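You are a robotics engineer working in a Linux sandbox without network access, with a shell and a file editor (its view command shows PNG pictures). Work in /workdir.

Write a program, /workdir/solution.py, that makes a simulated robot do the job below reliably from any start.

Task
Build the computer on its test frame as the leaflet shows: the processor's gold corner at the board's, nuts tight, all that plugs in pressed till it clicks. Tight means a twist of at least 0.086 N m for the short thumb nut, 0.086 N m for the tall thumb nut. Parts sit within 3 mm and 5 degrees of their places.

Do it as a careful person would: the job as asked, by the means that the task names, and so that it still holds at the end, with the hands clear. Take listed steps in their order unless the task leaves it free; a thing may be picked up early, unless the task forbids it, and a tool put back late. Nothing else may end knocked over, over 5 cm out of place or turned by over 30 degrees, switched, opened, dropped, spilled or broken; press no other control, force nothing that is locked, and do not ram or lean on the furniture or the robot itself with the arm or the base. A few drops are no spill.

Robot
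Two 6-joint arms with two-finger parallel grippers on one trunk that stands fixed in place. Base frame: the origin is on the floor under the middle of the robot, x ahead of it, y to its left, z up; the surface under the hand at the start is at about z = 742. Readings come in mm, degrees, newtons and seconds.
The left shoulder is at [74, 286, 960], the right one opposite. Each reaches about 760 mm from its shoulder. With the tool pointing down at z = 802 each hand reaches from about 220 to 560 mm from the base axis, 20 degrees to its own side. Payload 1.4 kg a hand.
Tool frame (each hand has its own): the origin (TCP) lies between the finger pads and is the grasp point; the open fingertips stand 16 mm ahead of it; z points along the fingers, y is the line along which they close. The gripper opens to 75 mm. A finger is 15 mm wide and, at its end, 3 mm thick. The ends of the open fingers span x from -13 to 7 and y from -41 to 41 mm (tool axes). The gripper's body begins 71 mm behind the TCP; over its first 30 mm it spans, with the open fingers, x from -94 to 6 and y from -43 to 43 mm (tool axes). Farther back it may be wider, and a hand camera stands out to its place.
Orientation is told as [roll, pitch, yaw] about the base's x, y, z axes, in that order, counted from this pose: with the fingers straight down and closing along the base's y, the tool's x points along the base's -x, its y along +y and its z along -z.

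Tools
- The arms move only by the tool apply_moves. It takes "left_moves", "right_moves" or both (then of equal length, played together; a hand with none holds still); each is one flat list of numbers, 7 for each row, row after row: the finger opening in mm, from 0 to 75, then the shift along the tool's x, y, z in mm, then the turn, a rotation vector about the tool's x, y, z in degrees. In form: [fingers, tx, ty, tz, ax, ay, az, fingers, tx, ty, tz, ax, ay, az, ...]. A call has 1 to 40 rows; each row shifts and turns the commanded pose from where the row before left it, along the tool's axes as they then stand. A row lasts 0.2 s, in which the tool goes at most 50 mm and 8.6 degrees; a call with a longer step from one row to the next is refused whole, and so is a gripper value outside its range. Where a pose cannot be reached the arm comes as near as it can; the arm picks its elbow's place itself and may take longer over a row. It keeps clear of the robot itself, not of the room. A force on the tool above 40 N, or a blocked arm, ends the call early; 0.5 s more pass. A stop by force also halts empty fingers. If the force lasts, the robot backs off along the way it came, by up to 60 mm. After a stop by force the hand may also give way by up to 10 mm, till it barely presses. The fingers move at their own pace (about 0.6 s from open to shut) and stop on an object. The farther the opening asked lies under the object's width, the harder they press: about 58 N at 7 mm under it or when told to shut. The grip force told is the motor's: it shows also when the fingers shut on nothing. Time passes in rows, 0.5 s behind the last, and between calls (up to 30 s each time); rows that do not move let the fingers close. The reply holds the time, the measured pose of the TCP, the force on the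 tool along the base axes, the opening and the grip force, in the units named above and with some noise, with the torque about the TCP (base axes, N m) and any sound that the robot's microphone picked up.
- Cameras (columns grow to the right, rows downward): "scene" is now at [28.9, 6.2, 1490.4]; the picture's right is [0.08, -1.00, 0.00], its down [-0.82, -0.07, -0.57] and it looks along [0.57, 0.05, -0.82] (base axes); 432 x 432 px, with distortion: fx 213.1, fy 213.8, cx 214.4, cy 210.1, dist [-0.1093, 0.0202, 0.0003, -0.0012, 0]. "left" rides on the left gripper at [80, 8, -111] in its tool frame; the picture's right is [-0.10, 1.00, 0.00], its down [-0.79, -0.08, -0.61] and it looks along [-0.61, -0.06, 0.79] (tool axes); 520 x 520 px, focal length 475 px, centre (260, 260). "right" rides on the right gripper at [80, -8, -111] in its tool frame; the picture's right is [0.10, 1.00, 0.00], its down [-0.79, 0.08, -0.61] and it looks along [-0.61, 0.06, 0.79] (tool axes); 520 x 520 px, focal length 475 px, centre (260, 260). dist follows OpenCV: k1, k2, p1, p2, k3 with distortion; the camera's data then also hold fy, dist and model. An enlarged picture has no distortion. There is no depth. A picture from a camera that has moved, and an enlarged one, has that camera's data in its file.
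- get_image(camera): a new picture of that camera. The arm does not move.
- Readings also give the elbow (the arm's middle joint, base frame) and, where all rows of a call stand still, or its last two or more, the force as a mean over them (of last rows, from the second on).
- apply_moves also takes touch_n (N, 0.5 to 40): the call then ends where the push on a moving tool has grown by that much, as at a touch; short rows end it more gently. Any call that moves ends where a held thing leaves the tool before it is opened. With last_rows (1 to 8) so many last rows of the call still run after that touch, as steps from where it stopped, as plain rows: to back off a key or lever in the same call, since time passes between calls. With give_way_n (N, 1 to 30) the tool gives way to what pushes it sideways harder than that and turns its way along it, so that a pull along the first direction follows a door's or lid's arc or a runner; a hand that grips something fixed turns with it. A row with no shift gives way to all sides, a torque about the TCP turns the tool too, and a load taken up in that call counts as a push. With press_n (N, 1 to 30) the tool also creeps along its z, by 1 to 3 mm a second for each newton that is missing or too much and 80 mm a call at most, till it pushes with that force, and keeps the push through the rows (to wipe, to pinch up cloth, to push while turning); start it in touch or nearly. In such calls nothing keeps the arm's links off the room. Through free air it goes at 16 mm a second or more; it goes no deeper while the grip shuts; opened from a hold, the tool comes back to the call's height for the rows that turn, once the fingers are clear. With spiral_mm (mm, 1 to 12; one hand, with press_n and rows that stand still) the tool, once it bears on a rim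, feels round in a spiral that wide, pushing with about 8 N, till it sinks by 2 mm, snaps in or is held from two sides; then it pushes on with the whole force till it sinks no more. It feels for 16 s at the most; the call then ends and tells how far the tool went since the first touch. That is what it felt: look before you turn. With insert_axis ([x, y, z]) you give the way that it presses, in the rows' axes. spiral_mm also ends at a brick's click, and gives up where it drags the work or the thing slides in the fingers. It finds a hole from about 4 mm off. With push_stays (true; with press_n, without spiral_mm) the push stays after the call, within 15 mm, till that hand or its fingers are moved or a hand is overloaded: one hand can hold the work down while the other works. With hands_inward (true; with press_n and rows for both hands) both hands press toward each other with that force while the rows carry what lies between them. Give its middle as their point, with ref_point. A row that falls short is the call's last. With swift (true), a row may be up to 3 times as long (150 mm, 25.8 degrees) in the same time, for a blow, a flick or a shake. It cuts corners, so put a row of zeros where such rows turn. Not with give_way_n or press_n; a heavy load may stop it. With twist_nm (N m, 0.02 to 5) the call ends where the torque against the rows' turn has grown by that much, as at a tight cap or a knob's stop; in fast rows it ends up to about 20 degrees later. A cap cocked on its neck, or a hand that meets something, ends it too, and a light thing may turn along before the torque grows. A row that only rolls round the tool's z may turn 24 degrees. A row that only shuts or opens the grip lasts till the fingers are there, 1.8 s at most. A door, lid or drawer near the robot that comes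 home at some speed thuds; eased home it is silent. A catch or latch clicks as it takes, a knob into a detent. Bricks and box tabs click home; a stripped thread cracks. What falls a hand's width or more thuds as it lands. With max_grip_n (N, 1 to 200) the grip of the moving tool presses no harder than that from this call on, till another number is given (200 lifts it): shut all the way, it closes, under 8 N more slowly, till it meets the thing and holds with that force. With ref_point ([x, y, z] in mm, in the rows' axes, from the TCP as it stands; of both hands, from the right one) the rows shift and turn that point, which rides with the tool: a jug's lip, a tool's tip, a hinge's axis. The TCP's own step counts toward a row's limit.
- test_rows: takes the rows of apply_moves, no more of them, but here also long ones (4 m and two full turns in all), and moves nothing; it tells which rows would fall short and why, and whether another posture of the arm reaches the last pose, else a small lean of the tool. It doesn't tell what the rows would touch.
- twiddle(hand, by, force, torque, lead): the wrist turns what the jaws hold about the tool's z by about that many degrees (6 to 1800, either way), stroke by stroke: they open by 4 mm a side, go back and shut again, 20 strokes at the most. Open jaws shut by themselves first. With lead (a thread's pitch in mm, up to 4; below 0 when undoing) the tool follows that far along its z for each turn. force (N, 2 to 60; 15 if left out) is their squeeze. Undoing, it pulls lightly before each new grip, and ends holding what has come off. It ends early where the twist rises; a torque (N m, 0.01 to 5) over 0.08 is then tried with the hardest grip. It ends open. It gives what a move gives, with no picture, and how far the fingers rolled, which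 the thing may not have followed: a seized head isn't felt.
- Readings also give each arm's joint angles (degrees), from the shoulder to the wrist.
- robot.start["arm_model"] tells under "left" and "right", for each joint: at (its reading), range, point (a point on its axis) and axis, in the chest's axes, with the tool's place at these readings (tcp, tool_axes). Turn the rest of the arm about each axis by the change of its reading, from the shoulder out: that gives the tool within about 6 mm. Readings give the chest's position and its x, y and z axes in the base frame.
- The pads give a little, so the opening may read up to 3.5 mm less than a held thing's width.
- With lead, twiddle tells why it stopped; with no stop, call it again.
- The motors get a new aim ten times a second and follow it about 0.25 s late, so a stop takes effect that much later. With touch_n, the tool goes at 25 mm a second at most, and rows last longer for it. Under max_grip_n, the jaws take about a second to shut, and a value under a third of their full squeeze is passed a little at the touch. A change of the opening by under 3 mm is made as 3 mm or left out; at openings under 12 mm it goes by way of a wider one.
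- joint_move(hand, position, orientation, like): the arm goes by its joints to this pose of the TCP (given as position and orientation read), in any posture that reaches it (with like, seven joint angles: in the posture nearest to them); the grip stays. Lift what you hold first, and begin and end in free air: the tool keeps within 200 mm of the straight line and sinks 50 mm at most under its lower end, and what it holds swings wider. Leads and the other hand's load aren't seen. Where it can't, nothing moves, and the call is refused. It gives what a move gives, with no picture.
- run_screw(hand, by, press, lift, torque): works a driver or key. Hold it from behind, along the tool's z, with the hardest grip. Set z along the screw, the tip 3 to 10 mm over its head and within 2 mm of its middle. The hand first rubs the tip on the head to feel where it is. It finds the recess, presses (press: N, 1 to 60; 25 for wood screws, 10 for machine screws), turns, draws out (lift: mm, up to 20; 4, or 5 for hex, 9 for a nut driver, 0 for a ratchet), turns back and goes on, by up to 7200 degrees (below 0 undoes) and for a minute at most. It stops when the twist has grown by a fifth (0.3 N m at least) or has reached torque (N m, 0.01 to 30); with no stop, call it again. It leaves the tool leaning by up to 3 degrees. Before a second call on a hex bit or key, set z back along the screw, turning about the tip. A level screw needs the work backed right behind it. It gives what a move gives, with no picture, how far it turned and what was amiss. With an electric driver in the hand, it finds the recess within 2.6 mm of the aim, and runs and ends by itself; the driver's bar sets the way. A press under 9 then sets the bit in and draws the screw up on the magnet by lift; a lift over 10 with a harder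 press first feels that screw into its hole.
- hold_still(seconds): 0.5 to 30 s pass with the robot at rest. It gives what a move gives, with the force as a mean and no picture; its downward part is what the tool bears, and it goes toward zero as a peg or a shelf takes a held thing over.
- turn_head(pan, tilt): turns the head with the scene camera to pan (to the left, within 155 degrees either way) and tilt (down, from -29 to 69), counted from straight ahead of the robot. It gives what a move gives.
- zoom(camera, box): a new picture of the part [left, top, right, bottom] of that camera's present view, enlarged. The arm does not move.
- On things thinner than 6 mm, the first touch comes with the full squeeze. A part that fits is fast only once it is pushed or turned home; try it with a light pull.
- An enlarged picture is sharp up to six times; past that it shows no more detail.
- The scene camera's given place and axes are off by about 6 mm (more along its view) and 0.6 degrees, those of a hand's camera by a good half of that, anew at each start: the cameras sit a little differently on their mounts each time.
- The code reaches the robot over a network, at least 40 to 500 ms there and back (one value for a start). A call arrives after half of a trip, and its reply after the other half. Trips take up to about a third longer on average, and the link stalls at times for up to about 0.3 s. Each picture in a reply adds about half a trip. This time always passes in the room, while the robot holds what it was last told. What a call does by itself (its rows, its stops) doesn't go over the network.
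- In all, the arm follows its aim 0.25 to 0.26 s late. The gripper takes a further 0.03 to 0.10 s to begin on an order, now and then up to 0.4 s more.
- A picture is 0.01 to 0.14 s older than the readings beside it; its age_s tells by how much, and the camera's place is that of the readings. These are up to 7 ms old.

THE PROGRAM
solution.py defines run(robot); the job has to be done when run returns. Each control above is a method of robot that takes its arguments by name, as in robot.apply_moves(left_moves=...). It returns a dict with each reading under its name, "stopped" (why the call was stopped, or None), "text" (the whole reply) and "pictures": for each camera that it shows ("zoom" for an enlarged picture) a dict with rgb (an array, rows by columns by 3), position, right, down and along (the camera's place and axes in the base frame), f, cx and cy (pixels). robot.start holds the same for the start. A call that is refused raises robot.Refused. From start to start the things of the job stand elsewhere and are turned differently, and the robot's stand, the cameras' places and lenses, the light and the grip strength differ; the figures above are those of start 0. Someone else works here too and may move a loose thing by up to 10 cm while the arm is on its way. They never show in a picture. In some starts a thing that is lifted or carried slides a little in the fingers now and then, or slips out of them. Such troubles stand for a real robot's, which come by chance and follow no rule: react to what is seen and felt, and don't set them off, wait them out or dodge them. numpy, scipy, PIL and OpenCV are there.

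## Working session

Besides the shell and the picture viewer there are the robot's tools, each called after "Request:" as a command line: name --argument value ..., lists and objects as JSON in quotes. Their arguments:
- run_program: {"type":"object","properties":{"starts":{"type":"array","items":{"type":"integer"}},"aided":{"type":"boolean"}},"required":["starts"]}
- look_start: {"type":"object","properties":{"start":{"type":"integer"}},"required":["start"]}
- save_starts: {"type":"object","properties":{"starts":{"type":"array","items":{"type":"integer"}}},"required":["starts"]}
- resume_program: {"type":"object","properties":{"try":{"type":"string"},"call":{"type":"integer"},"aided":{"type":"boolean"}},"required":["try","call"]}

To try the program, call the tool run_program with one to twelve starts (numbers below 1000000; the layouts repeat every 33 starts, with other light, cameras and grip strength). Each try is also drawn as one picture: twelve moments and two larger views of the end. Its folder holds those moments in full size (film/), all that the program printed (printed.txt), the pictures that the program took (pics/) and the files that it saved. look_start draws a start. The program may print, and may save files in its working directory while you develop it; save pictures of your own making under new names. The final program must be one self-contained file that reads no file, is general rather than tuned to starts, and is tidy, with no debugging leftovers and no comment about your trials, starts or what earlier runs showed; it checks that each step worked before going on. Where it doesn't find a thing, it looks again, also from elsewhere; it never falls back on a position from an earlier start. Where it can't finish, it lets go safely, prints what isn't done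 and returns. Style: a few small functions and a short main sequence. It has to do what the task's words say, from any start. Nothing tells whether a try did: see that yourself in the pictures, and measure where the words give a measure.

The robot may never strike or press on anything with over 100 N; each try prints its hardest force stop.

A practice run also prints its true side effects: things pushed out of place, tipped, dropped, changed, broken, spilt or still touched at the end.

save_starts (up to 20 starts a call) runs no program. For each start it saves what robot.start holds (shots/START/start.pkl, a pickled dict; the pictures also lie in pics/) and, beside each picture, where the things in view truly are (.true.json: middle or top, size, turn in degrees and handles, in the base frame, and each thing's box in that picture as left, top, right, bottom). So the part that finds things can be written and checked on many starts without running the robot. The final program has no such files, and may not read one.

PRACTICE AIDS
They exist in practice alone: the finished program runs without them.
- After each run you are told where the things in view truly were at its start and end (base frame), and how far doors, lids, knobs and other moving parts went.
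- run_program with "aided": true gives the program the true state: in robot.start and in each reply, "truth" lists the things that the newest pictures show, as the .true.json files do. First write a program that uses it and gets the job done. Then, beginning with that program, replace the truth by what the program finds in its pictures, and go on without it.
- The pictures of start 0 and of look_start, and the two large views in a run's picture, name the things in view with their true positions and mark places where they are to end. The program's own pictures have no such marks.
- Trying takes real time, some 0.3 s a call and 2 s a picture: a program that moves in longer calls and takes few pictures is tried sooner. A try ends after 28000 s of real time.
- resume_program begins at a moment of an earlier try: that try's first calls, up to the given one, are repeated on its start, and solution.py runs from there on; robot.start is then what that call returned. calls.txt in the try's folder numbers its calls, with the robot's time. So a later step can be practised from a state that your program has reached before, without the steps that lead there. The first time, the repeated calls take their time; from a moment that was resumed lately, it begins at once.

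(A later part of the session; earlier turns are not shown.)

```bash
cd /workdir; wc -l src/*; cat src/10_geom.py src/20_models.py
```

```text
   121 src/10_geom.py
    67 src/20_models.py
    83 src/25_parts.py
   203 src/30_vision.py
    56 src/40_kin.py
   191 src/50_world.py
   180 src/55_search.py
    58 src/57_room.py
   133 src/60_arm.py
   143 src/65_bench.py
    77 src/70_find.py
   206 src/75_plan.py
   341 src/80_skills.py
    74 src/90_main.py
  1933 total
"""Builds the computer on its test frame."""
import collections
import functools
import itertools

import cv2
import numpy as np
from scipy.spatial import ConvexHull
from scipy.spatial.transform import Rotation

# ---------------------------------------------------------------- poses (4 x 4, mm and degrees)

inv, norm = np.linalg.inv, np.linalg.norm
X, Y, Z = np.eye(3)


def shift(x=0., y=0., z=0.):
    pose = np.eye(4)
    pose[:3, 3] = x, y, z
    return pose


def turn(x=0., y=0., z=0.):
    pose = np.eye(4)
    pose[:3, :3] = cv2.Rodrigues(np.radians([x, y, z]))[0]
    return pose


def turn_of(pose):
    return Rotation.from_matrix(pose[:3, :3]).as_rotvec(degrees=True)


def yaw_of(pose):
    return np.degrees(np.arctan2(pose[1, 0], pose[0, 0]))


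def tilt_of(pose):
    return np.degrees(np.arccos(np.clip(pose[2, 2], -1, 1)))


def apply(pose, points):
    return np.asarray(points, float) @ pose[:3, :3].T + pose[:3, 3]


def about(point, step):
    """The motion that turns by step[3:] about the point and shifts by step[:3]."""
    return shift(*(point + step[:3])) @ turn(*step[3:]) @ shift(*-point)


def step_to(a, b):
    """Shift and turn, in the outer axes, that lead from pose a to pose b."""
    return np.r_[b[:3, 3] - a[:3, 3], turn_of(b @ inv(a))]


def unit(v):
    return v / np.maximum(norm(v, axis=-1, keepdims=True), 1e-9)


# ---------------------------------------------------------------- shapes, made of convex solids

class Solid:
    def __init__(self, points, colour):
        self.points, self.colour = np.array(points, float), np.array(colour, float)
        self.box = np.array(list(itertools.product(*zip(self.points.min(0), self.points.max(0)))))
        hull = ConvexHull(self.points)
        self.planes = np.unique(hull.equations.round(5) + 0., axis=0)
        normal = hull.equations[:, :3]
        edges = [(np.delete(hull.simplices[f], k), normal[[f, g]]) for f, row in enumerate(hull.neighbors)
                 for k, g in enumerate(row) if f < g and normal[f] @ normal[g] < .9999]
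        self.edges, self.faces = map(np.array, zip(*edges))

    def moved(self, pose):
        return Solid(apply(pose, self.points), self.colour)


def block(x0, x1, y0, y1, z0, z1, colour):
    return [Solid(list(itertools.product((x0, x1), (y0, y1), (z0, z1))), colour)]


def box(x, y, width, depth, z0, z1, colour):
    return block(x - width / 2, x + width / 2, y - depth / 2, y + depth / 2, z0, z1, colour)


def rod(x, y, width, z0, z1, colour, top=None, sides=16):
    a = np.arange(sides) * 2 * np.pi / sides
    return [Solid([(x + d / 2 * np.cos(t), y + d / 2 * np.sin(t), z)
                   for d, z in ((width, z0), (top or width, z1)) for t in a], colour)]


def pin(x, y, width, z0, z1, colour):
    return rod(x, y, width, z0, z1 - width / 4, colour) + rod(x, y, width, z1 - width / 4, z1, colour, width / 2)


def slot(x, y, width, depth, z0, z1, wall, colour):
    return sum((box(x + s * (width - wall) / 2, y, wall, depth, z0, z1, colour)
                + box(x, y + s * (depth - wall) / 2, width - 2 * wall, wall, z0, z1, colour) for s in (-1, 1)), [])


def plate(outline, z0, z1, colour):
    return [Solid([(x, y, z) for z in (z0, z1) for x, y in outline], colour)]


def dots(solids, spacing):
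    """Points spread over the edges and faces of a shape."""
    found = []
    for solid in solids:
        for corners in solid.points[ConvexHull(solid.points).simplices]:
            n = int(norm(corners - corners[[1, 2, 0]], axis=1).max() / spacing * 1.5) + 1
            found += [np.array([(i, j, n - i - j) for i in range(n + 1) for j in range(n + 1 - i)]) @ corners / n]
    found = np.concatenate(found)
    corners = np.concatenate([solid.points for solid in solids])
    return np.r_[corners, found[np.unique(np.round(found / spacing), axis=0, return_index=True)[1]]]


def distance_to(solids, points):
    """How far the points are from a shape, at least; negative inside it."""
    return np.min([(points @ s.planes[:, :3].T + s.planes[:, 3]).max(-1) for s in solids], 0)


def placed(pose, solids):
    return [solid.moved(pose) for solid in solids]


# ---------------------------------------------------------------- the things (x to the right, y to the back, as on the leaflet)

GREEN, RED, WHITE, BLACK, BLUE = (45, 105, 60), (175, 40, 35), (225, 222, 212), (42, 42, 44), (40, 75, 160)
STEEL, BRASS, ORANGE, YELLOW = (165, 170, 175), (175, 140, 50), (215, 115, 40), (230, 205, 45)
GREY, MAT, SHADE, MIRROR = (185, 185, 187), (85, 140, 185), (9, 9, 9), (60, 95, 70)
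DARK, COPPER, ZINC, TEAL, NAVY = (62, 64, 70), (205, 135, 60), (150, 152, 155), (65, 130, 135), (45, 60, 120)

HOLES = (-75.1, 75.3), (75.2, 75.3), (-63.1, -77), (45.1, -77)
SOCKET = shift(12, -11.7)
BOARD_SHAPE = (box(0, 0, 170, 170, -1.7, 0, GREEN) + sum((rod(x, y, 4.9, -1, .05, BLACK) for x, y in HOLES), [])
         + block(-42, 58, 60.4, 84.4, 0, 32.3, MIRROR) + block(-42, 58, 60.4, 84.4, 32.3, 32.8, STEEL)
         + slot(-46.1, -11.8, 8.3, 140, 0, 6, 1.7, RED) + slot(72.2, -11.8, 8.3, 140, 0, 6, 1.7, RED)
         + slot(-78.2, -7.8, 8.3, 90, 0, 7.9, 1.7, WHITE) + slot(-22, 40.3, 28.3, 7.8, 0, 6.9, 1.6, BLUE)
         + slot(-18, -73.9, 26.1, 9.1, 0, 6.9, 1.6, BLACK)
         + rod(46.1, 42.3, 10.2, 0, 1.8, WHITE) + rod(46.1, 42.3, 2.7, 1.8, 7, BRASS)
         + plate([(-20.2, -28.4), (-20.2, -44), (-4.6, -44)], 0, .1, YELLOW)
         + sum((rod(-33.1, y, 5.9, 0, 6.4, MIRROR) + rod(-33.1, y, 5.9, 6.4, 6.7, GREY) for y in (-19.8, -10.8, -1.8, 7.2)), [])
         + placed(SOCKET, box(0, 0, 44.7, 44.7, 0, 2.7, BLACK))
         + sum((placed(SOCKET @ turn(0, 0, a), box(0, 20.8, 44.7, 3.1, 2.7, 5.3, WHITE)
                       + box(20.8, 15.1, 3.1, 8.3, 2.7, 5.3, WHITE) + box(-20.8, 15.1, 3.1, 8.3, 2.7, 5.3, WHITE)
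                       + rod(0, 45, 8, 0, 6.5, MIRROR) + rod(0, 45, 8, 6.5, 6.8, STEEL) + rod(0, 45, 4, 6.8, 16.5, GREY))
                for a in (0, 180)), []))

BOARD_SEAT = shift(-38.6, 4.7, 15.6)
FRAME = (box(0, 0, 307, 219.7, -3, 0, (150, 150, 158))
         + placed(BOARD_SEAT, sum((rod(x, y, 8.4, -15.6, -1.7, BRASS) + pin(x, y, 3.9, -1.7, top, BRASS)
                                   for (x, y), top in zip(HOLES, (7.3, 3, 3, 7.3))), []))
         + sum((rod(x, 100.1, 10.6, 0, 12.4, BRASS) + pin(x, 100.1, 5.9, 12.4, 19.5, BRASS) for x in (-144, 144)), [])
         + slot(78.1, -37.1, 14.1, 77.3, 0, 25.3, 1.8, ORANGE) + slot(78.1, 47.1, 14.1, 77.3, 0, 25.3, 1.8, ORANGE)
         + slot(128.1, 5.1, 47.6, 157.6, 0, 14.3, 3.2, (20, 20, 20)) + slot(102.1, -97.3, 22.7, 14.7, 0, 12, 4, BLUE)
         + rod(68, -97.3, 15.7, 0, 8.3, BLACK) + rod(68, -97.3, 10.8, 8.3, 9.7, GREY))


def tray(x0, x1, y0, y1):
    return block(x0, x1, y0, y1, -3, 0, GREY) + block(x0 + 1, x1 - 1, y0 + 1, y1 - 1, -6, -3, BLACK)


LEFT_TRAY = (tray(-100, 100, -260, 90) + box(-55, 0, 10, 140, 0, 14, ZINC) + box(55, 0, 10, 140, 0, 14, ZINC)
             + rod(55, -172, 3, 0, 4.6, ZINC, sides=8) + box(55, -230, 24, 24, 0, 8, ZINC)
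             + sum((rod(x, -125, 3.6, 0, 10.6, ZINC, sides=8) + rod(x, -230, 3.6, 0, 4.7, ZINC, sides=8) for x in (-75, -25)), [])
             + slot(55, -122, 19, 11.5, 0, 11, 2, ZINC) + slot(-10, -178, 29, 8, 0, 10.6, 2, ZINC)
             + slot(-70, -178, 27, 10.2, 0, 7, 2, ZINC))
RIGHT_TRAY = (tray(-20, 190, -175, 195) + slot(90, 0, 21.5, 137, 0, 24, 2, ZINC)
              + sum((slot(x, 0, 12.8, 139.8, 0, 18, 2, ZINC) + slot(x * 45 / 42, 145, 13.9, 77, 0, 20, 2, ZINC) for x in (0, 42)), []))

# The mat in the base's axes, from its front left corner, and the room to keep out of beside and behind it.
TABLE_TOP, MAT_WIDTH, MAT_DEPTH = 742, 821, 448
TABLE = (block(0, 600, -MAT_WIDTH, 0, -20, 0, MAT) + block(0, 600, 0, 400, -20, 0, (140, 140, 150))
         + block(62, 400, 20, 400, 0, 33, ORANGE) + block(MAT_DEPTH + 39, 650, -MAT_WIDTH, 400, 0, 200, WHITE)
         + sum((block(MAT_DEPTH + d, 600, -415, 30, 0, 1.7 * d + 25, WHITE) for d in (0, 15, 30, 45)), []))

CHEST = block(0, 168, -420, 420, 795, 852, DARK) + rod(60, 300, 110, 852, 1000, DARK) + rod(60, -300, 110, 852, 1000, DARK)
TIP = 16.3
_LEVELS = [[(x, y, z) for x in xs for y in ys] for z, xs, ys in (
    (13.7, (-6, 6), (0, 2.9)), (-11.7, (-27.3, 5.6), (.6, 7.6)), (-51, (-65.5, 6.4), (3.4, 23.3)), (-70, (-84, 9), (3.4, 23.3)))]
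FINGER = [Solid(a + b, SHADE) for a, b in zip(_LEVELS, _LEVELS[1:])]
FINGERS = FINGER, placed(np.diag([1., -1, 1, 1]), FINGER)
PALM = block(-94, 11, -60, 60, -100, -70, SHADE)
WRIST = rod(-44, 0, 70, -200, -100, SHADE, sides=8) + block(0, 96, -22, 22, -128, -97, SHADE)
MOUNT = {'left': shift(80.05, 8.1, -111.3) @ turn(-28.48, -31.42, 91.8),
         'right': shift(80.35, -8.15, -111.75) @ turn(-30.56, -27.75, 81.11)}


def gripper(pose, gap):
    return [(FINGERS[0], pose @ shift(y=gap / 2)), (FINGERS[1], pose @ shift(y=-gap / 2)), (PALM, pose)]
```

```bash
cd /workdir; cat src/25_parts.py; cat src/40_kin.py
```

```text
class Kind:
    """A kind of part, with its origin under its middle.

    folds: how many turns about its z leave it as it is. pinches: where it can be taken, as (point, closing axis, width).
    rests: the poses in which it can lie on a level top. entry: how far above its seat it first touches.
    clicks: whether it plugs in. twins: the turns after which only its colours tell that it has been turned."""

    def __init__(self, name, solids, folds, pinches, rests, entry, clicks=True, twins=()):
        self.name, self.solids, self.pinches, self.entry, self.clicks, self.twins = name, solids, pinches, entry, clicks, twins
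        self.turns = np.array([turn(z=a) for a in np.arange(folds) * 360 / folds])
        self.points = np.concatenate([solid.points for solid in solids])
        self.dots = dots(solids, 6)
        corners = self.points[ConvexHull(self.points).vertices]
        self.feet = np.r_[corners[::len(corners) // 24 + 1], self.dots[::len(self.dots) // 30 + 1]]
        self.middle, self.size = (self.points.min(0) + self.points.max(0)) / 2, norm(np.ptp(self.points, axis=0))
        self.ups = np.concatenate([(rest @ self.turns)[:, 2, :3] for rest in [UP, *rests]])
        self.rests = [shift(*-apply(rest, self.middle)[:2], -apply(rest, self.points)[:, 2].min()) @ rest for rest in rests]

    def within(self, points):
        low, high = points.min(0), points.max(0)
        near = [solid for solid in self.solids if (solid.box[0] < high).all() and (solid.box[-1] > low).all()]
        return distance_to(near or self.solids[:1], points) < 0


def nut(name, height, lean, colour):
    solids = rod(0, 0, 10, 0, height - 11, colour) + rod(0, 0, 16, height - 11, height, colour) + rod(0, 0, 4.6, -.1, height + .1, BLACK)
    pinches = [((0, 0, height - 5), Y, 16)] + [((0, 0, z), Y, 10) for z in (.5, 11, 20) if z < height - 11]
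    return Kind(name, solids, 24, pinches, [UP, turn(y=90 - lean), OVER], 7.3, False)


UP, OVER, FLAT, FLIPPED = turn(), turn(y=180), turn(y=90), turn(y=-90)
BOARD = Kind('main board', BOARD_SHAPE, 1, [((8, 72.4, 22), Y, 24), ((12, -11.7, 3.2), Y, 44.7), ((12, 3.4, 3.2), X, 44.7)],
             [UP], 6.6, False)
SHORT_NUT, TALL_NUT = nut('short thumb nut', 20, 0, BRASS), nut('tall thumb nut', 42, 5, BLUE)
PROCESSOR = Kind('processor', box(0, 0, 37.6, 37.6, 0, 1, GREEN) + box(0, 0, 36, 36, 1, 4, GREY) + box(7, 7, 10.2, 10.2, 4, 4.1, (115, 115, 118))
                 + plate([(-17, -17), (-17, -2.8), (-2.8, -17)], 4, 4.1, YELLOW),
                 1, [((0, 0, z), axis, 37) for z in (.7, 2.5) for axis in (X, Y)], [UP, OVER], 2.6, False, [turn(z=a) for a in (90, 180, 270)])
BEEPER = Kind('beeper', rod(0, 0, 12, 0, 16, BLACK) + rod(0, 0, 9, 16, 16.1, WHITE), 24, [((0, 0, z), Y, 12) for z in (10, 1)],
              [UP, FLAT, OVER], 5.2, twins=[shift(z=16) @ OVER])
CARD = Kind('wireless card', box(0, 0, 1.7, 22, 0, 7, BRASS) + box(0, 0, 1.7, 22, 7, 28, BLUE) + box(0, 0, 3.3, 18, 10.7, 23.8, GREY),
            2, [((0, 0, 20), X, 3.3), ((0, 0, 20), Y, 22)], [FLAT], 6)
CELL = Kind('coin cell', placed(shift(z=10) @ turn(y=90), rod(0, 0, 20, -1.6, 1.6, GREY, sides=20)),
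            2, [((0, 0, 14), X, 3.2), ((0, 0, 10), Y, 20)], [FLAT], 6)
MEMORY = Kind('memory module', box(0, 0, 1.3, 132.2, 0, 7, BRASS) + box(0, 0, 5.9, 132.2, 7, 34, RED) + box(0, 0, 5.9, 120, 34, 37, WHITE),
              2, [((0, y, 28), X, 5.9) for y in (0, -45, 45)] + [((0, y, 18.5), Z, 37) for y in (-40, 40)], [FLAT], 5)
COOLER = Kind('finned cooler', box(0, 0, 15.8, 105.7, 0, 2.2, COPPER) + box(0, 0, 58, 58, 3, 27.7, STEEL)
              + sum((rod(0, 45 * s, 5.5, 0, 2.3, DARK) + rod(25 * s, 25 * s, 3, 27.7, 34.5, GREY, sides=8) for s in (-1, 1)), []),
              2, [((0, 0, 17), X, 58), ((0, 0, 17), Y, 58)], [UP], 9.7, False)
FAN = Kind('cooler fan', box(0, 0, 60, 60, 0, 15, BLACK) + rod(0, 0, 54, -.05, 15.05, (150, 80, 35), sides=20) + rod(0, 0, 25, 1, 15.1, ORANGE)
           + sum((rod(x, y, 5, -.1, 15.1, SHADE, sides=8) for x in (-25.2, 25.2) for y in (-25.2, 25.2)), []),
           4, [((0, 0, 8), X, 60)], [UP], 6.8)
GRAPHICS = Kind('graphics card', box(0, 0, 1.8, 130.4, 8, 69, NAVY) + block(-13.6, -.9, -60.3, 60.3, 10, 66.6, DARK)
                + box(0, 0, 1.7, 84, 0, 8, BRASS) + box(-7.35, 0, 4.2, 99, 66.6, 66.7, (100, 180, 235)),
                1, [((-6.35, y, 56), X, 14.5) for y in (0, -40, 40)] + [((-6.35, y, 38.5), Z, 60) for y in (-53, 53)], [FLAT, FLIPPED], 7)
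SUPPLY = Kind('power supply', box(0, 0, 40, 150, 0, 81, DARK), 2, [((0, y, 66), X, 40) for y in (0, -45, 45)], [UP], 14.3)
DRIVE = Kind('solid state drive', box(0, 0, 6.8, 70, 0, 100, BLACK) + box(0, 0, 7, 57, 41, 55, GREY) + box(0, 0, 7, 57, 55, 92, TEAL),
             2, [((0, 0, z), X, 7) for z in (86, 50)] + [((0, 0, 60), Y, 70)], [FLAT], 25.3)
AERIAL = Kind('aerial', rod(0, 0, 12, 0, 21, BLACK) + rod(0, 0, 12, 21, 108, BLACK, 7.6),
              24, [((0, 0, z), Y, 13 - z / 20) for z in (95, 65, 35)], [turn(y=91)], 5.6)
STICK = Kind('boot stick', box(0, 0, 4.5, 12, 0, 13, STEEL) + box(0, 0, 8, 17.3, 13, 50, YELLOW),
             2, [((0, 0, z), axis, width) for z in (41, 22) for axis, width in ((X, 8), (Y, 17.3))], [FLAT], 10)
POSTS = [(*apply(BOARD_SEAT, (x, y, 0))[:2], 6) for x, y in HOLES] + [(x, 100.1, 6) for x in (-144, 144)]
TEST_FRAME = Kind('test frame', FRAME, 1, [(post, axis, 8.5 + 2 * (post[1] > 100)) for post in POSTS for axis in (X, Y)]
                  + [((78.1, y, 16), X, 14.1) for y in (-50, 60)], [UP], 0, False)

# Where the parts stand on the trays.
LEFT_HOMES = [(BOARD, shift(z=15.7)), (PROCESSOR, shift(55, -230, 8) @ turn(z=90)), (STICK, shift(55, -122) @ turn(z=90)),
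              (CARD, shift(-10, -178) @ turn(z=90)), (CELL, shift(-70, -178) @ turn(z=90))]
RIGHT_HOMES = [(MEMORY, shift()), (MEMORY, shift(42)), (GRAPHICS, shift(96.6)), (DRIVE, shift(0, 145)), (DRIVE, shift(45, 145)),
               (AERIAL, shift(105, 160)), (AERIAL, shift(160, 160))]
STRAYS = [SUPPLY, FAN, COOLER, TALL_NUT, TALL_NUT, SHORT_NUT, SHORT_NUT, BEEPER]

# The leaflet's steps: each part, whether it goes on the board or on the frame, and its seat there.
STEPS = [(BOARD, False, BOARD_SEAT), *[(SHORT_NUT, False, BOARD_SEAT @ shift(*HOLES[k])) for k in (0, 3)],
         (PROCESSOR, True, SOCKET @ shift(z=2.7)), (BEEPER, True, shift(46.1, 42.3, 1.8)),
         (CARD, True, shift(-22, 40.3, 1) @ turn(z=90)), (CELL, True, shift(-18, -73.9, 1) @ turn(z=90)),
         (MEMORY, True, shift(-46.1, -11.8, 1)), (MEMORY, True, shift(72.2, -11.8, 1)), (COOLER, True, SOCKET @ shift(z=6.8)),
         (TALL_NUT, True, SOCKET @ shift(0, 45, 9)), (TALL_NUT, True, SOCKET @ shift(0, -45, 9)),
         (FAN, True, SOCKET @ shift(z=34.5)), (GRAPHICS, True, shift(-78.2, -7.8, 1)), (SUPPLY, False, shift(128.1, 5.1)),
         (DRIVE, False, shift(78.1, 47.1)), (DRIVE, False, shift(78.1, -37.1)), (STICK, False, shift(102.1, -97.3, 2) @ turn(z=90)),
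         (AERIAL, False, shift(-144, 100.1, 12.4)), (AERIAL, False, shift(144, 100.1, 12.4))]


# ---------------------------------------------------------------- the arms' geometry

SIDE = {'left': 1, 'right': -1}
RANGES = np.array([[-148, 173], [-88, 118], [25, 172], [-88, 88], [2, 178], [-118, 118]])
STIFFNESS = np.array([80, 80, 80, 12, 10, 10])  # N m per radian
DRAG = np.array([.13, .38, .14, .08, .27, .15])  # degrees by which friction holds each joint back


def joints_for(side, poses):
    """The six joint angles that put the tool at a pose (or at each of many); the arm is stretched out where it is too far."""
    s, x, y, z = SIDE[side], poses[..., :3, 0], poses[..., :3, 1], poses[..., :3, 2]
    wrist = poses[..., :3, 3] - 166.4 * z - 44 * x - [60, 300 * s, 960]
    heading = np.arctan2(wrist[..., 1], wrist[..., 0])
    ahead = unit(wrist * [1, 1, 0])
    pitch = np.arctan2((z * ahead).sum(-1), z[..., 2]) % (2 * np.pi)
    r, h = (wrist * ahead).sum(-1) - 20 - 73.8 * np.sin(pitch), wrist[..., 2] - 73.8 * np.cos(pitch)
    bend = np.arccos(np.clip((r * r + h * h - 264 ** 2 - 252.2 ** 2) / (2 * 264 * 252.2), -1, np.cos(np.radians(12))))
    shoulder = np.arctan2(r, h) - np.arctan2(252.2 * np.sin(bend), 264 + 252.2 * np.cos(bend))
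    elbow = bend + np.radians(13.76)
    k = np.cos(pitch)[..., None] * ahead - np.sin(pitch)[..., None] * Z
    sway = np.arcsin(np.clip(np.cross(ahead, z)[..., 2], -1, 1))
    return np.degrees(np.stack([-s * heading, shoulder, elbow, pitch - shoulder - elbow, np.pi / 2 + s * sway,
                                s * np.arctan2((k * y).sum(-1), (k * x).sum(-1))], -1))


def strain(joints):
    """A cost that grows as the joints near the ends of their ranges; infinite where they leave no room for corrections."""
    room = np.minimum(joints - RANGES[:, 0], RANGES[:, 1] - joints)
    return np.where(room.min(-1) < 4, np.inf, (6 / np.maximum(room, 4) ** 2 * [4, 4, 30, 4, 4, 4]).sum(-1))


def chain(side, joints):
    """The tool's pose at these joint angles (or at each set of many), and each joint's place and axis."""
    s, angles = SIDE[side], np.moveaxis(np.radians(joints - np.array([0, 0, 0, 0, 90, 0])), -1, 0)[..., None, None]
    pose, places, axes = shift(60, 300 * s, 960) + 0 * angles[0], [], []
    for offset, axis, angle in zip((0 * X, 20 * X, 264 * Z, 245 * Z - 60 * X, 73.8 * Z, 0 * X), (-s * Z, Y, Y, Y, -s * X, -s * Z), angles):
        (x, y, z), pose = axis, pose @ shift(*offset)
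        places.append(pose[..., :3, 3])
        axes.append(pose[..., :3, :3] @ axis)
        skew = np.array([[0, -z, y, 0], [z, 0, -x, 0], [-y, x, 0, 0], [0, 0, 0, 0]])
        pose = pose @ (np.eye(4) + np.sin(angle) * skew + (1 - np.cos(angle)) * (skew @ skew))
    return pose @ shift(44, 0, 166.4), np.stack(places, -2), np.stack(axes, -2)


def jacobian(side, joints):
    """Shift (mm) and turn (degrees) of the tool per degree of each joint."""
    pose, places, axes = chain(side, joints)
    return np.c_[np.radians(np.cross(axes, pose[:3, 3] - places)), axes].T


def lead(side, joints, force, point):
    """By how many degrees the commanded joints have to lead the joints for the hand to push with a force at a point."""
    _, places, axes = chain(side, joints)
    return np.degrees(np.cross(axes, point - places) @ force / 1000 / STIFFNESS)
```

```bash
cd /workdir; cat src/30_vision.py; cat src/50_world.py
```

```text
# ---------------------------------------------------------------- seeing: shapes fitted to the edges in pictures

class View:
    """A picture with its camera's pose."""

    def __init__(self, picture, pose=None):
        u, _, v = np.linalg.svd(np.stack([picture[k] for k in ('right', 'down', 'along')], 1))
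        self.told = shift(*picture['position'])
        self.told[:3, :3] = u @ v
        self.pose = self.told if pose is None else pose
        self.f, self.centre = picture['f'], np.array([picture['cx'], picture['cy']]) + PIXEL
        self.rgb = cv2.GaussianBlur(np.float32(picture['rgb']), (0, 0), .7)
        self.size = np.array(self.rgb.shape[1::-1])

    def project(self, points):
        p = (points - self.pose[:3, 3]) @ self.pose[:3, :3]
        return self.centre + self.f * p[..., :2] / np.maximum(p[..., 2:], 1.), p[..., 2]

    def rays(self, pixels):
        flat = (np.asarray(pixels) - self.centre) / self.f
        return np.concatenate([flat, np.ones_like(flat[..., :1])], -1) @ self.pose[:3, :3].T

    def on_level(self, pixels, z):
        rays = self.rays(pixels)
        return self.pose[:3, 3] + rays * (z - self.pose[2, 3]) / rays[..., 2:]

    def shows(self, pixels, margin=2):
        return ((pixels > margin) & (pixels < self.size - 1 - margin)).all(-1)


PIXEL = -.5


def read_at(image, pixels):
    return cv2.remap(image, np.float32(pixels), None, cv2.INTER_LINEAR, borderMode=cv2.BORDER_REPLICATE)


def cast(view, scene, pixels):
    """Depth, number of the body and colour that the scene, a list of (solids, pose), shows at these pixels."""
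    rays = view.rays(pixels)
    nearness, owner, colour = np.zeros(len(rays)), np.full(len(rays), -1), np.zeros((len(rays), 3))
    for number, (solids, pose) in enumerate(scene):
        eye, local = apply(inv(pose), view.pose[:3, 3]), rays @ pose[:3, :3]
        corners, depth = view.project(apply(pose, [solid.box for solid in solids]))
        low, high, cut = corners.min(1), corners.max(1), depth.min(1) <= 1
        overlaps = ((low <= pixels.max(0)) & (high >= pixels.min(0))).all(1)
        for k in np.flatnonzero((depth.max(1) > 1) & (cut | overlaps)):
            solid, (u, v) = solids[k], pixels.T
            chosen = np.flatnonzero(cut[k] | (u >= low[k, 0]) & (u <= high[k, 0]) & (v >= low[k, 1]) & (v <= high[k, 1]))
            side = solid.planes[:, :3] @ eye + solid.planes[:, 3] + 1e-9
            if not len(chosen) or side.max() < 0:
                continue
            w = -(solid.planes[:, :3] / side[:, None]) @ local[chosen].T
            front = w[side > 0]
            hit = front.min(0) > np.maximum(w[side < 0].max(0), nearness[chosen])
            up = (solid.planes[side > 0, :3] @ pose[2, :3])[front[:, hit].argmin(0)]
            chosen = chosen[hit]
            nearness[chosen], owner[chosen] = front[:, hit].min(0), number
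            colour[chosen] = solid.colour * (.7 + .3 * up[:, None])
    return 1 / np.maximum(nearness, 1e-5), owner, colour


def outline(view, bodies, others=(), spacing=5.):
    """Points on the bodies' visible edges, with each edge's normal in the picture and the colours on both sides."""
    ends, who = [], []
    for number, (solids, pose) in enumerate(bodies):
        eye = apply(inv(pose), view.pose[:3, 3])
        for solid in solids:
            edge = solid.points[solid.edges]
            front = (solid.faces * (eye - edge[:, :1])).sum(2) > 0
            sharp = (solid.faces[:, 0] * solid.faces[:, 1]).sum(1) < .7
            keep = (front[:, 0] != front[:, 1]) | (front[:, 0] & sharp)
            ends.append(apply(pose, edge[keep]))
            who += [number] * keep.sum()
    ends, who = np.concatenate(ends), np.array(who)
    depth = np.maximum(view.project(ends)[1].mean(1), 60)
    count = np.cumsum(norm(ends[:, 1] - ends[:, 0], axis=1) * view.f / depth / spacing)
    marks = np.arange(.5, count[-1])
    index = np.searchsorted(count, marks)
    part = 1 - (count[index] - marks) / np.diff(count, prepend=0)[index]
    along = ends[index, 1] - ends[index, 0]
    points = ends[index, 0] + part[:, None] * along
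    pixels, depth = view.project(points)
    tangent = view.project(points + .1 * unit(along))[0] - pixels
    keep = view.shows(pixels) & (depth > 20) & (norm(tangent, axis=1) > .03 * view.f / np.maximum(depth, 20))
    if not keep.any():
        return np.zeros((0, 3)), np.zeros((0, 2)), np.zeros((2, 0, 3)), np.zeros(0, bool)
    points, pixels, depth, who = points[keep], pixels[keep], depth[keep], who[index][keep]
    normals = unit(tangent[keep])[:, ::-1] * [1, -1]
    far, owner, colour = (v.reshape(2, len(points), *v.shape[1:]) for v in cast(
        view, list(bodies) + list(others), np.concatenate([pixels - 1.2 * normals, pixels + 1.2 * normals])))
    slack = 1 + 6 * depth / view.f
    hidden = (far < depth - 3 * slack).any(0) | ((owner != who) & (owner >= 0) & (far < depth - slack)).any(0)
    keep = ~hidden & ((owner == who) & (abs(far - depth) < 3 * slack)).any(0) & (norm(colour[1] - colour[0], axis=1) > 8)
    known = (owner >= 0).all(0)
    return points[keep], normals[keep], colour[:, keep], known[keep]


def edge_evidence(view, pixels, normals, colours, known, reach):
    """Along each normal, the offsets of the picture's edges and how well each suits the expected colours."""
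    offsets = np.arange(-reach - 2., reach + 3)
    strip = read_at(view.rgb, pixels[:, None] + offsets[:, None] * normals[:, None])
    change = (strip[:, 2:] - strip[:, :-2]) / (12 + (strip[:, 2:] + strip[:, :-2]).mean(2, keepdims=True) * .06)
    expected = unit(colours[1] - colours[0])[:, None]
    size, fitting = norm(change, axis=2), (change * expected).sum(2)
    strength = np.where(known[:, None], np.maximum(.7 * fitting + .3 * size, .25 * size), size)
    before, here, after = strength[:, :-2], strength[:, 1:-1], strength[:, 2:]
    peak = (here > before) & (here >= after)
    fine = .5 * (after - before) / np.maximum(2 * here - before - after, 1e-6)
    return offsets[2:-2] + peak * fine, peak * here ** 2 / (here ** 2 + .5)


def slopes(view, points, normals, pivot):
    """How far each edge moves in the picture per mm of shift and per degree of turn about the pivot."""
    pixels, depth = view.project(points)
    push = np.c_[view.f * normals, -((pixels - view.centre) * normals).sum(1)] / depth[:, None] @ view.pose[:3, :3].T
    return np.c_[push, np.radians(np.cross(points - pivot, push))]


def fit(view, bodies, others, pivot, spread, reaches, start, spacing):
    """The motion about the pivot that lays the bodies on their edges, its information matrix and each edge's support.

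    The spread is the covariance of that motion beforehand."""
    prior = inv(spread)
    total, information, support = np.zeros(6) if start is None else start, prior, np.zeros(0)
    for reach in reaches:
        motion = about(pivot, total)
        points, normals, colours, known = outline(view, [(s, motion @ p) for s, p in bodies], others, spacing)
        if len(points) < 5:
            return total, prior, np.zeros(0)
        slope = slopes(view, points, normals, pivot + total[:3])
        offsets, quality = edge_evidence(view, view.project(points)[0], normals, colours, known, reach)
        step, rows = np.zeros(6), np.arange(len(points))
        for width in np.geomspace(reach * .7, max(1., reach / 5), 8):
            weight = quality / (1 + ((offsets - (slope @ step)[:, None]) / width) ** 2) ** 2
            best = weight.argmax(1)
            support = weight[rows, best]
            weighted = slope.T * support / (width ** 2 * max(2, len(rows) / 100))
            information = weighted @ slope + prior
            step = np.linalg.solve(information, weighted @ offsets[rows, best] - prior @ total)
        total = np.r_[total[:3] + step[:3], turn_of(turn(*step[3:]) @ turn(*total[3:]))]
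    return total, information, support


def orientation_field(view, blur):
    """Per pixel, the doubled angle of the edge there as a vector that is the longer the clearer the edge."""
    gx, gy = (cv2.Sobel(view.rgb, cv2.CV_32F, *d) / (48 + .24 * view.rgb.mean(2, keepdims=True)) for d in ((1, 0), (0, 1)))
    xx, yy, xy = (gx * gx).sum(2), (gy * gy).sum(2), (gx * gy).sum(2)
    return cv2.GaussianBlur(np.dstack([xx - yy, 2 * xy]) / (xx + yy + 1)[..., None], (0, 0), blur)


def colour_match(seen, expected):
    """From 0 to 1, how well colours agree when light and shade are allowed for."""
    seen, expected = np.log(seen + 25), np.log(expected + 25)
    gap = seen - expected
    level = gap.mean(-1)
    return np.exp(-((gap - level[..., None]) ** 2).sum(-1) / .12 - level ** 2 / .5)


def slide(field, pixels, weights, reach):
    """The mean of weights times field over the pixels, for every shift of them by up to reach."""
    padded = np.pad(field, ((reach, reach), (reach, reach), (0, 0)))
    total = np.zeros((2 * reach + 1, 2 * reach + 1), np.float32)
    for (u, v), w in zip(np.rint(pixels).astype(int), np.float32(weights)):
        total += padded[v:v + 2 * reach + 1, u:u + 2 * reach + 1] @ w
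    return total / max(len(pixels), 1)


def candidates(view, points, normals, pivot, spread, reach, count):
    """The likeliest motions about the pivot, from sliding and turning these edges over the picture."""
    field, found = orientation_field(view, 2.), []
    slope = np.concatenate([slopes(view, points, np.tile(d, (len(points), 1)), pivot) for d in np.eye(2)])
    gain = np.linalg.solve(slope.T @ slope / len(slope) + inv(spread), slope.T / len(slope))
    pixels = view.project(points)[0]
    notch = np.degrees(6 / max(norm(pixels - pixels.mean(0), axis=1).mean(), 30))
    turns = int(min(2.5 * spread[5, 5] ** .5, 180) / notch + .5)
    for yaw in notch * np.arange(-turns, turns + 1):
        motion = about(points.mean(0), np.r_[0, 0, 0, 0, 0, yaw])
        pixels = view.project(apply(motion, points))[0]
        seen = view.shows(pixels)
        x, y = (normals[seen] @ turn(z=-yaw * view.pose[2, 2])[:2, :2]).T
        score = slide(field, pixels[seen], np.c_[x * x - y * y, 2 * x * y], reach)
        for v, u in np.argwhere((score == cv2.dilate(score, np.ones((9, 9)))) & (score > max(.6 * score.max(), 0))):
            step = gain @ np.repeat([u - reach, v - reach], len(points)) + np.r_[apply(motion, pivot) - pivot, 0, 0, yaw]
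            found.append((score[v, u] * (1 - .3 * np.hypot(u - reach, v - reach) ** 2 / reach ** 2), step))
    return [step for _, step in sorted(found, key=lambda f: -f[0])[:count]]


def locate(view, bodies, others, pivot, spread):
    """Like fit, with a search first where the bodies may be more than a few pixels from where they are expected."""
    points, normals, _, _ = outline(view, bodies, others)
    if len(points) < 6:
        return np.zeros(6), inv(spread), np.zeros(0)
    every = slice(None, None, 1 + len(points) // 250)
    slope = slopes(view, points[every], normals[every], pivot)
    reach = int(min(2.8 * np.percentile((slope @ spread * slope).sum(1), 90) ** .5, 110))
    starts = [None] + (candidates(view, points[every], normals[every], pivot, spread, reach, 3) if reach > 8 else [])
    spacing = np.clip(len(points) / 30, 2.5, 7)
    tries = [fit(view, bodies, others, pivot, spread, (8, 5), start, spacing) for start in starts]
    best = max(tries, key=lambda t: t[2].sum() / max(len(t[2]), 3.5 * len(points) / spacing) - .003 * t[0] @ inv(spread) @ t[0])
    return fit(view, bodies, others, pivot, spread, (4, 3), best[0], min(spacing, 4))


# ---------------------------------------------------------------- what is where: one Kalman filter over things, hands and cameras

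def lever(point, pivot):
    """Restates a small motion about a point as one about the pivot."""
    matrix = np.eye(6)
    matrix[:3, 3:] = np.radians(np.cross(np.eye(3), pivot - point)).T
    return matrix


def both(pose):
    return np.kron(np.eye(2), pose[:3, :3])


class Thing:
    """A shape whose pose is known, within some doubt, in the axes of the thing that carries it."""

    def __init__(self, world, name, solids, parent=None, local=None, doubt=(0,) * 6):
        self.world, self.name, self.solids = world, name, solids
        self.parent, self.local = parent, np.eye(4) if local is None else local
        self.states = world.admit(self, doubt)

    def base(self):
        return self.parent.pose() if self.parent else np.eye(4)

    def pose(self):
        return self.base() @ self.local

    def place(self):
        return self.pose()[:3, 3]

    def levers(self, pivot):
        """How the thing moves about the pivot with each of the filter's states."""
        matrix = self.parent.levers(pivot) if self.parent else np.zeros((6, len(self.world.doubt)))
        matrix[:, self.states] += lever(self.place(), pivot) @ both(self.base())
        return matrix

    def correct(self, change):
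        self.local = about(self.local[:3, 3], change[self.states]) @ self.local

    def loosen(self, doubt, axes=None, pivot=None):
        """Adds doubt: mm and degrees along the axes of a pose (the base's if none), about a pivot (the thing's origin)."""
        spread = both(self.base()).T @ (np.eye(6) if pivot is None else lever(pivot, self.place()))
        spread = spread @ both(np.eye(4) if axes is None else axes) * doubt
        self.world.doubt[self.states, self.states] += spread @ spread.T

    def unsettle(self):
        """Allows for a push or a slip that has moved the thing."""
        if isinstance(self.parent, Hand):
            self.loosen((3, .3, 3, 1, 8, 1), self.base(), self.parent.place())
        elif self.parent:
            self.parent.unsettle()
        else:
            self.loosen((5, 5, .2, .05, .05, 2))

    def settle(self, parent, local, doubt):
        """Forgets where the thing was and takes it to be at this pose on the parent."""
        self.parent, self.local = parent, local
        self.world.doubt[self.states] = self.world.doubt[:, self.states] = 0
        self.loosen(doubt, self.pose())

    def hand_to(self, parent):
        """From now on the thing, where it is, moves with this parent (None: it stands on the table)."""
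        pose, change = self.pose(), np.eye(len(self.world.doubt))
        relative = self.levers(pose[:3, 3]) - (parent.levers(pose[:3, 3]) if parent else 0)
        self.parent = parent
        self.local = inv(self.base()) @ pose
        change[self.states] = both(self.base()).T @ relative
        self.world.doubt = change @ self.world.doubt @ change.T

    def bodies(self):
        return [(self.solids, self.pose())] if self.solids else []

    def rides_on(self, other):
        return self is other or bool(self.parent) and self.parent.rides_on(other)


class Hand(Thing):
    """A gripper. Its pose is the reading, corrected for errors of the tool, the joints, the stand and for passing play."""

    PLAY = np.array([1.4, 1.4, 1.4, .25, .25, .25])

    def __init__(self, world, side):
        super().__init__(world, side, None, doubt=np.r_[[2] * 3, [1.5] * 3, [.6, 1, 1, 2.5, 1.5, 2], [4] * 3, [.4] * 3, self.PLAY])
        self.side, self.shoulder = side, np.array([60, 300 * SIDE[side], 960.])
        self.errors, self.gap, self.joints = np.zeros((4, 6)), 75., None
        self.camera = Thing(world, side, None, self, MOUNT[side], (3, 1.7, 3.7, .3, .3, .3))

    def take(self, reading):
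        """Takes in a new reading; the farther the arm has gone, the less of its play is as it was."""
        if self.joints is not None:
            keep = np.exp(-norm(step_to(chain(self.side, self.joints)[0], reading) * [1, 1, 1, 3, 3, 3]) / 250)
            doubt, play = self.world.doubt, slice(self.states.stop - 6, self.states.stop)
            self.errors[3] *= keep
            doubt[play] *= keep
            doubt[:, play] *= keep
            doubt[play, play] += np.diag(self.PLAY ** 2 * (1 - keep ** 2))
        self.joints = joints_for(self.side, reading)
        self.local = self.pose_at(self.joints)

    def pose_at(self, joints):
        tool, offsets, stand, play = self.errors
        pose = about(self.shoulder, stand) @ chain(self.side, joints + offsets)[0] @ about(0 * Z, tool)
        return about(pose[:3, 3], play) @ pose

    def joints_at(self, poses):
        """What the joints will read when the tool truly is at a pose, or at each of many."""
        tool, offsets, stand, play = self.errors
        plain = inv(about(0 * Z, play)) @ poses
        plain[..., :3, 3] = poses[..., :3, 3] - play[:3]
        return joints_for(self.side, inv(about(self.shoulder, stand)) @ plain @ inv(about(0 * Z, tool))) - offsets

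    def levers(self, pivot):
        matrix = np.zeros((6, len(self.world.doubt)))
        matrix[:, self.states] = lever(self.place(), pivot) @ np.hstack(
            [both(self.local), jacobian(self.side, self.joints), lever(self.shoulder, self.place()), np.eye(6)])
        return matrix

    def unsettle(self):
        play = slice(self.states.stop - 6, self.states.stop)
        self.world.doubt[play, play] += np.diag(self.PLAY * 2) ** 2

    def correct(self, change):
        self.errors += change[self.states].reshape(4, 6)
        self.local = self.pose_at(self.joints)

    def bodies(self):
        return gripper(self.local, self.gap)


class World:
    FLOOR = np.diag([.15, .15, .15, .05, .05, .05]) ** 2

    def __init__(self):
        self.things, self.doubt = [], np.zeros((0, 0))

    def admit(self, thing, doubt):
        known = len(self.doubt)
        self.doubt = np.pad(self.doubt, (0, len(doubt)))
        self.doubt[known:, known:] = np.diag(np.square(doubt))
        self.things.append(thing)
        return slice(known, len(self.doubt))

    def bodies(self, without=()):
        return [body for thing in self.things if thing not in without for body in thing.bodies()]

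    def spread(self, thing, other, pivot):
        """The levers and the covariance of one thing's motion against another's."""
        levers = thing.levers(pivot) - other.levers(pivot)
        return levers, levers @ self.doubt @ levers.T + self.FLOOR

    def learn(self, levers, spread, motion, information):
        gain = self.doubt @ levers.T @ inv(spread)
        self.doubt = self.doubt - gain @ (spread - inv(information)) @ gain.T
        self.doubt = (self.doubt + self.doubt.T) / 2
        for thing in self.things:
            thing.correct(gain @ motion)

    def impose(self, thing, other, pose, doubt, axes):
        """Learns that a thing is at a pose, as seen from another, within a doubt along and about the axes of a third pose."""
        pivot, step = axes[:3, 3], pose @ inv(thing.pose())
        levers, spread = self.spread(thing, other, pivot)
        weight = both(axes) / np.square(doubt) @ both(axes).T
        information = weight + inv(spread)
        self.learn(levers, spread, np.linalg.solve(information, weight @ np.r_[apply(step, pivot) - pivot, turn_of(step)]), information)

    def observe(self, view, camera, thing, whole=None, bodies=None):
        """Fits a thing, with all that rides on it or on the whole, to the view and learns from it if the edges are there.

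        If they are few, it tries again with more doubt. Gives their support: 0 if it is too poor, None if too little is in sight."""
        group = [other for other in self.things if other.rides_on(whole or thing)]
        bodies = bodies or [body for other in group for body in other.bodies()]
        view.pose, best = camera.pose(), (0, self.doubt.copy(), None)
        for least, handicap in ((.24, 1), (.42, .73)):
            levers, spread = self.spread(thing, camera, thing.place())
            motion, information, support = locate(view, bodies, self.bodies(group), thing.place(), spread)
            merit = support.mean() if len(support) >= 12 else None
            if merit and merit > max(least, best[0] / handicap):
                best = merit, self.doubt.copy(), (levers, spread, motion, information)
            if merit is None or merit > .42:
                break
            thing.unsettle()
            if camera.parent:
                camera.parent.unsettle()
        _, self.doubt, found = best
        if not found:
            return merit and 0.
        self.learn(*found)
        view.pose = camera.pose()
        return best[0]
```

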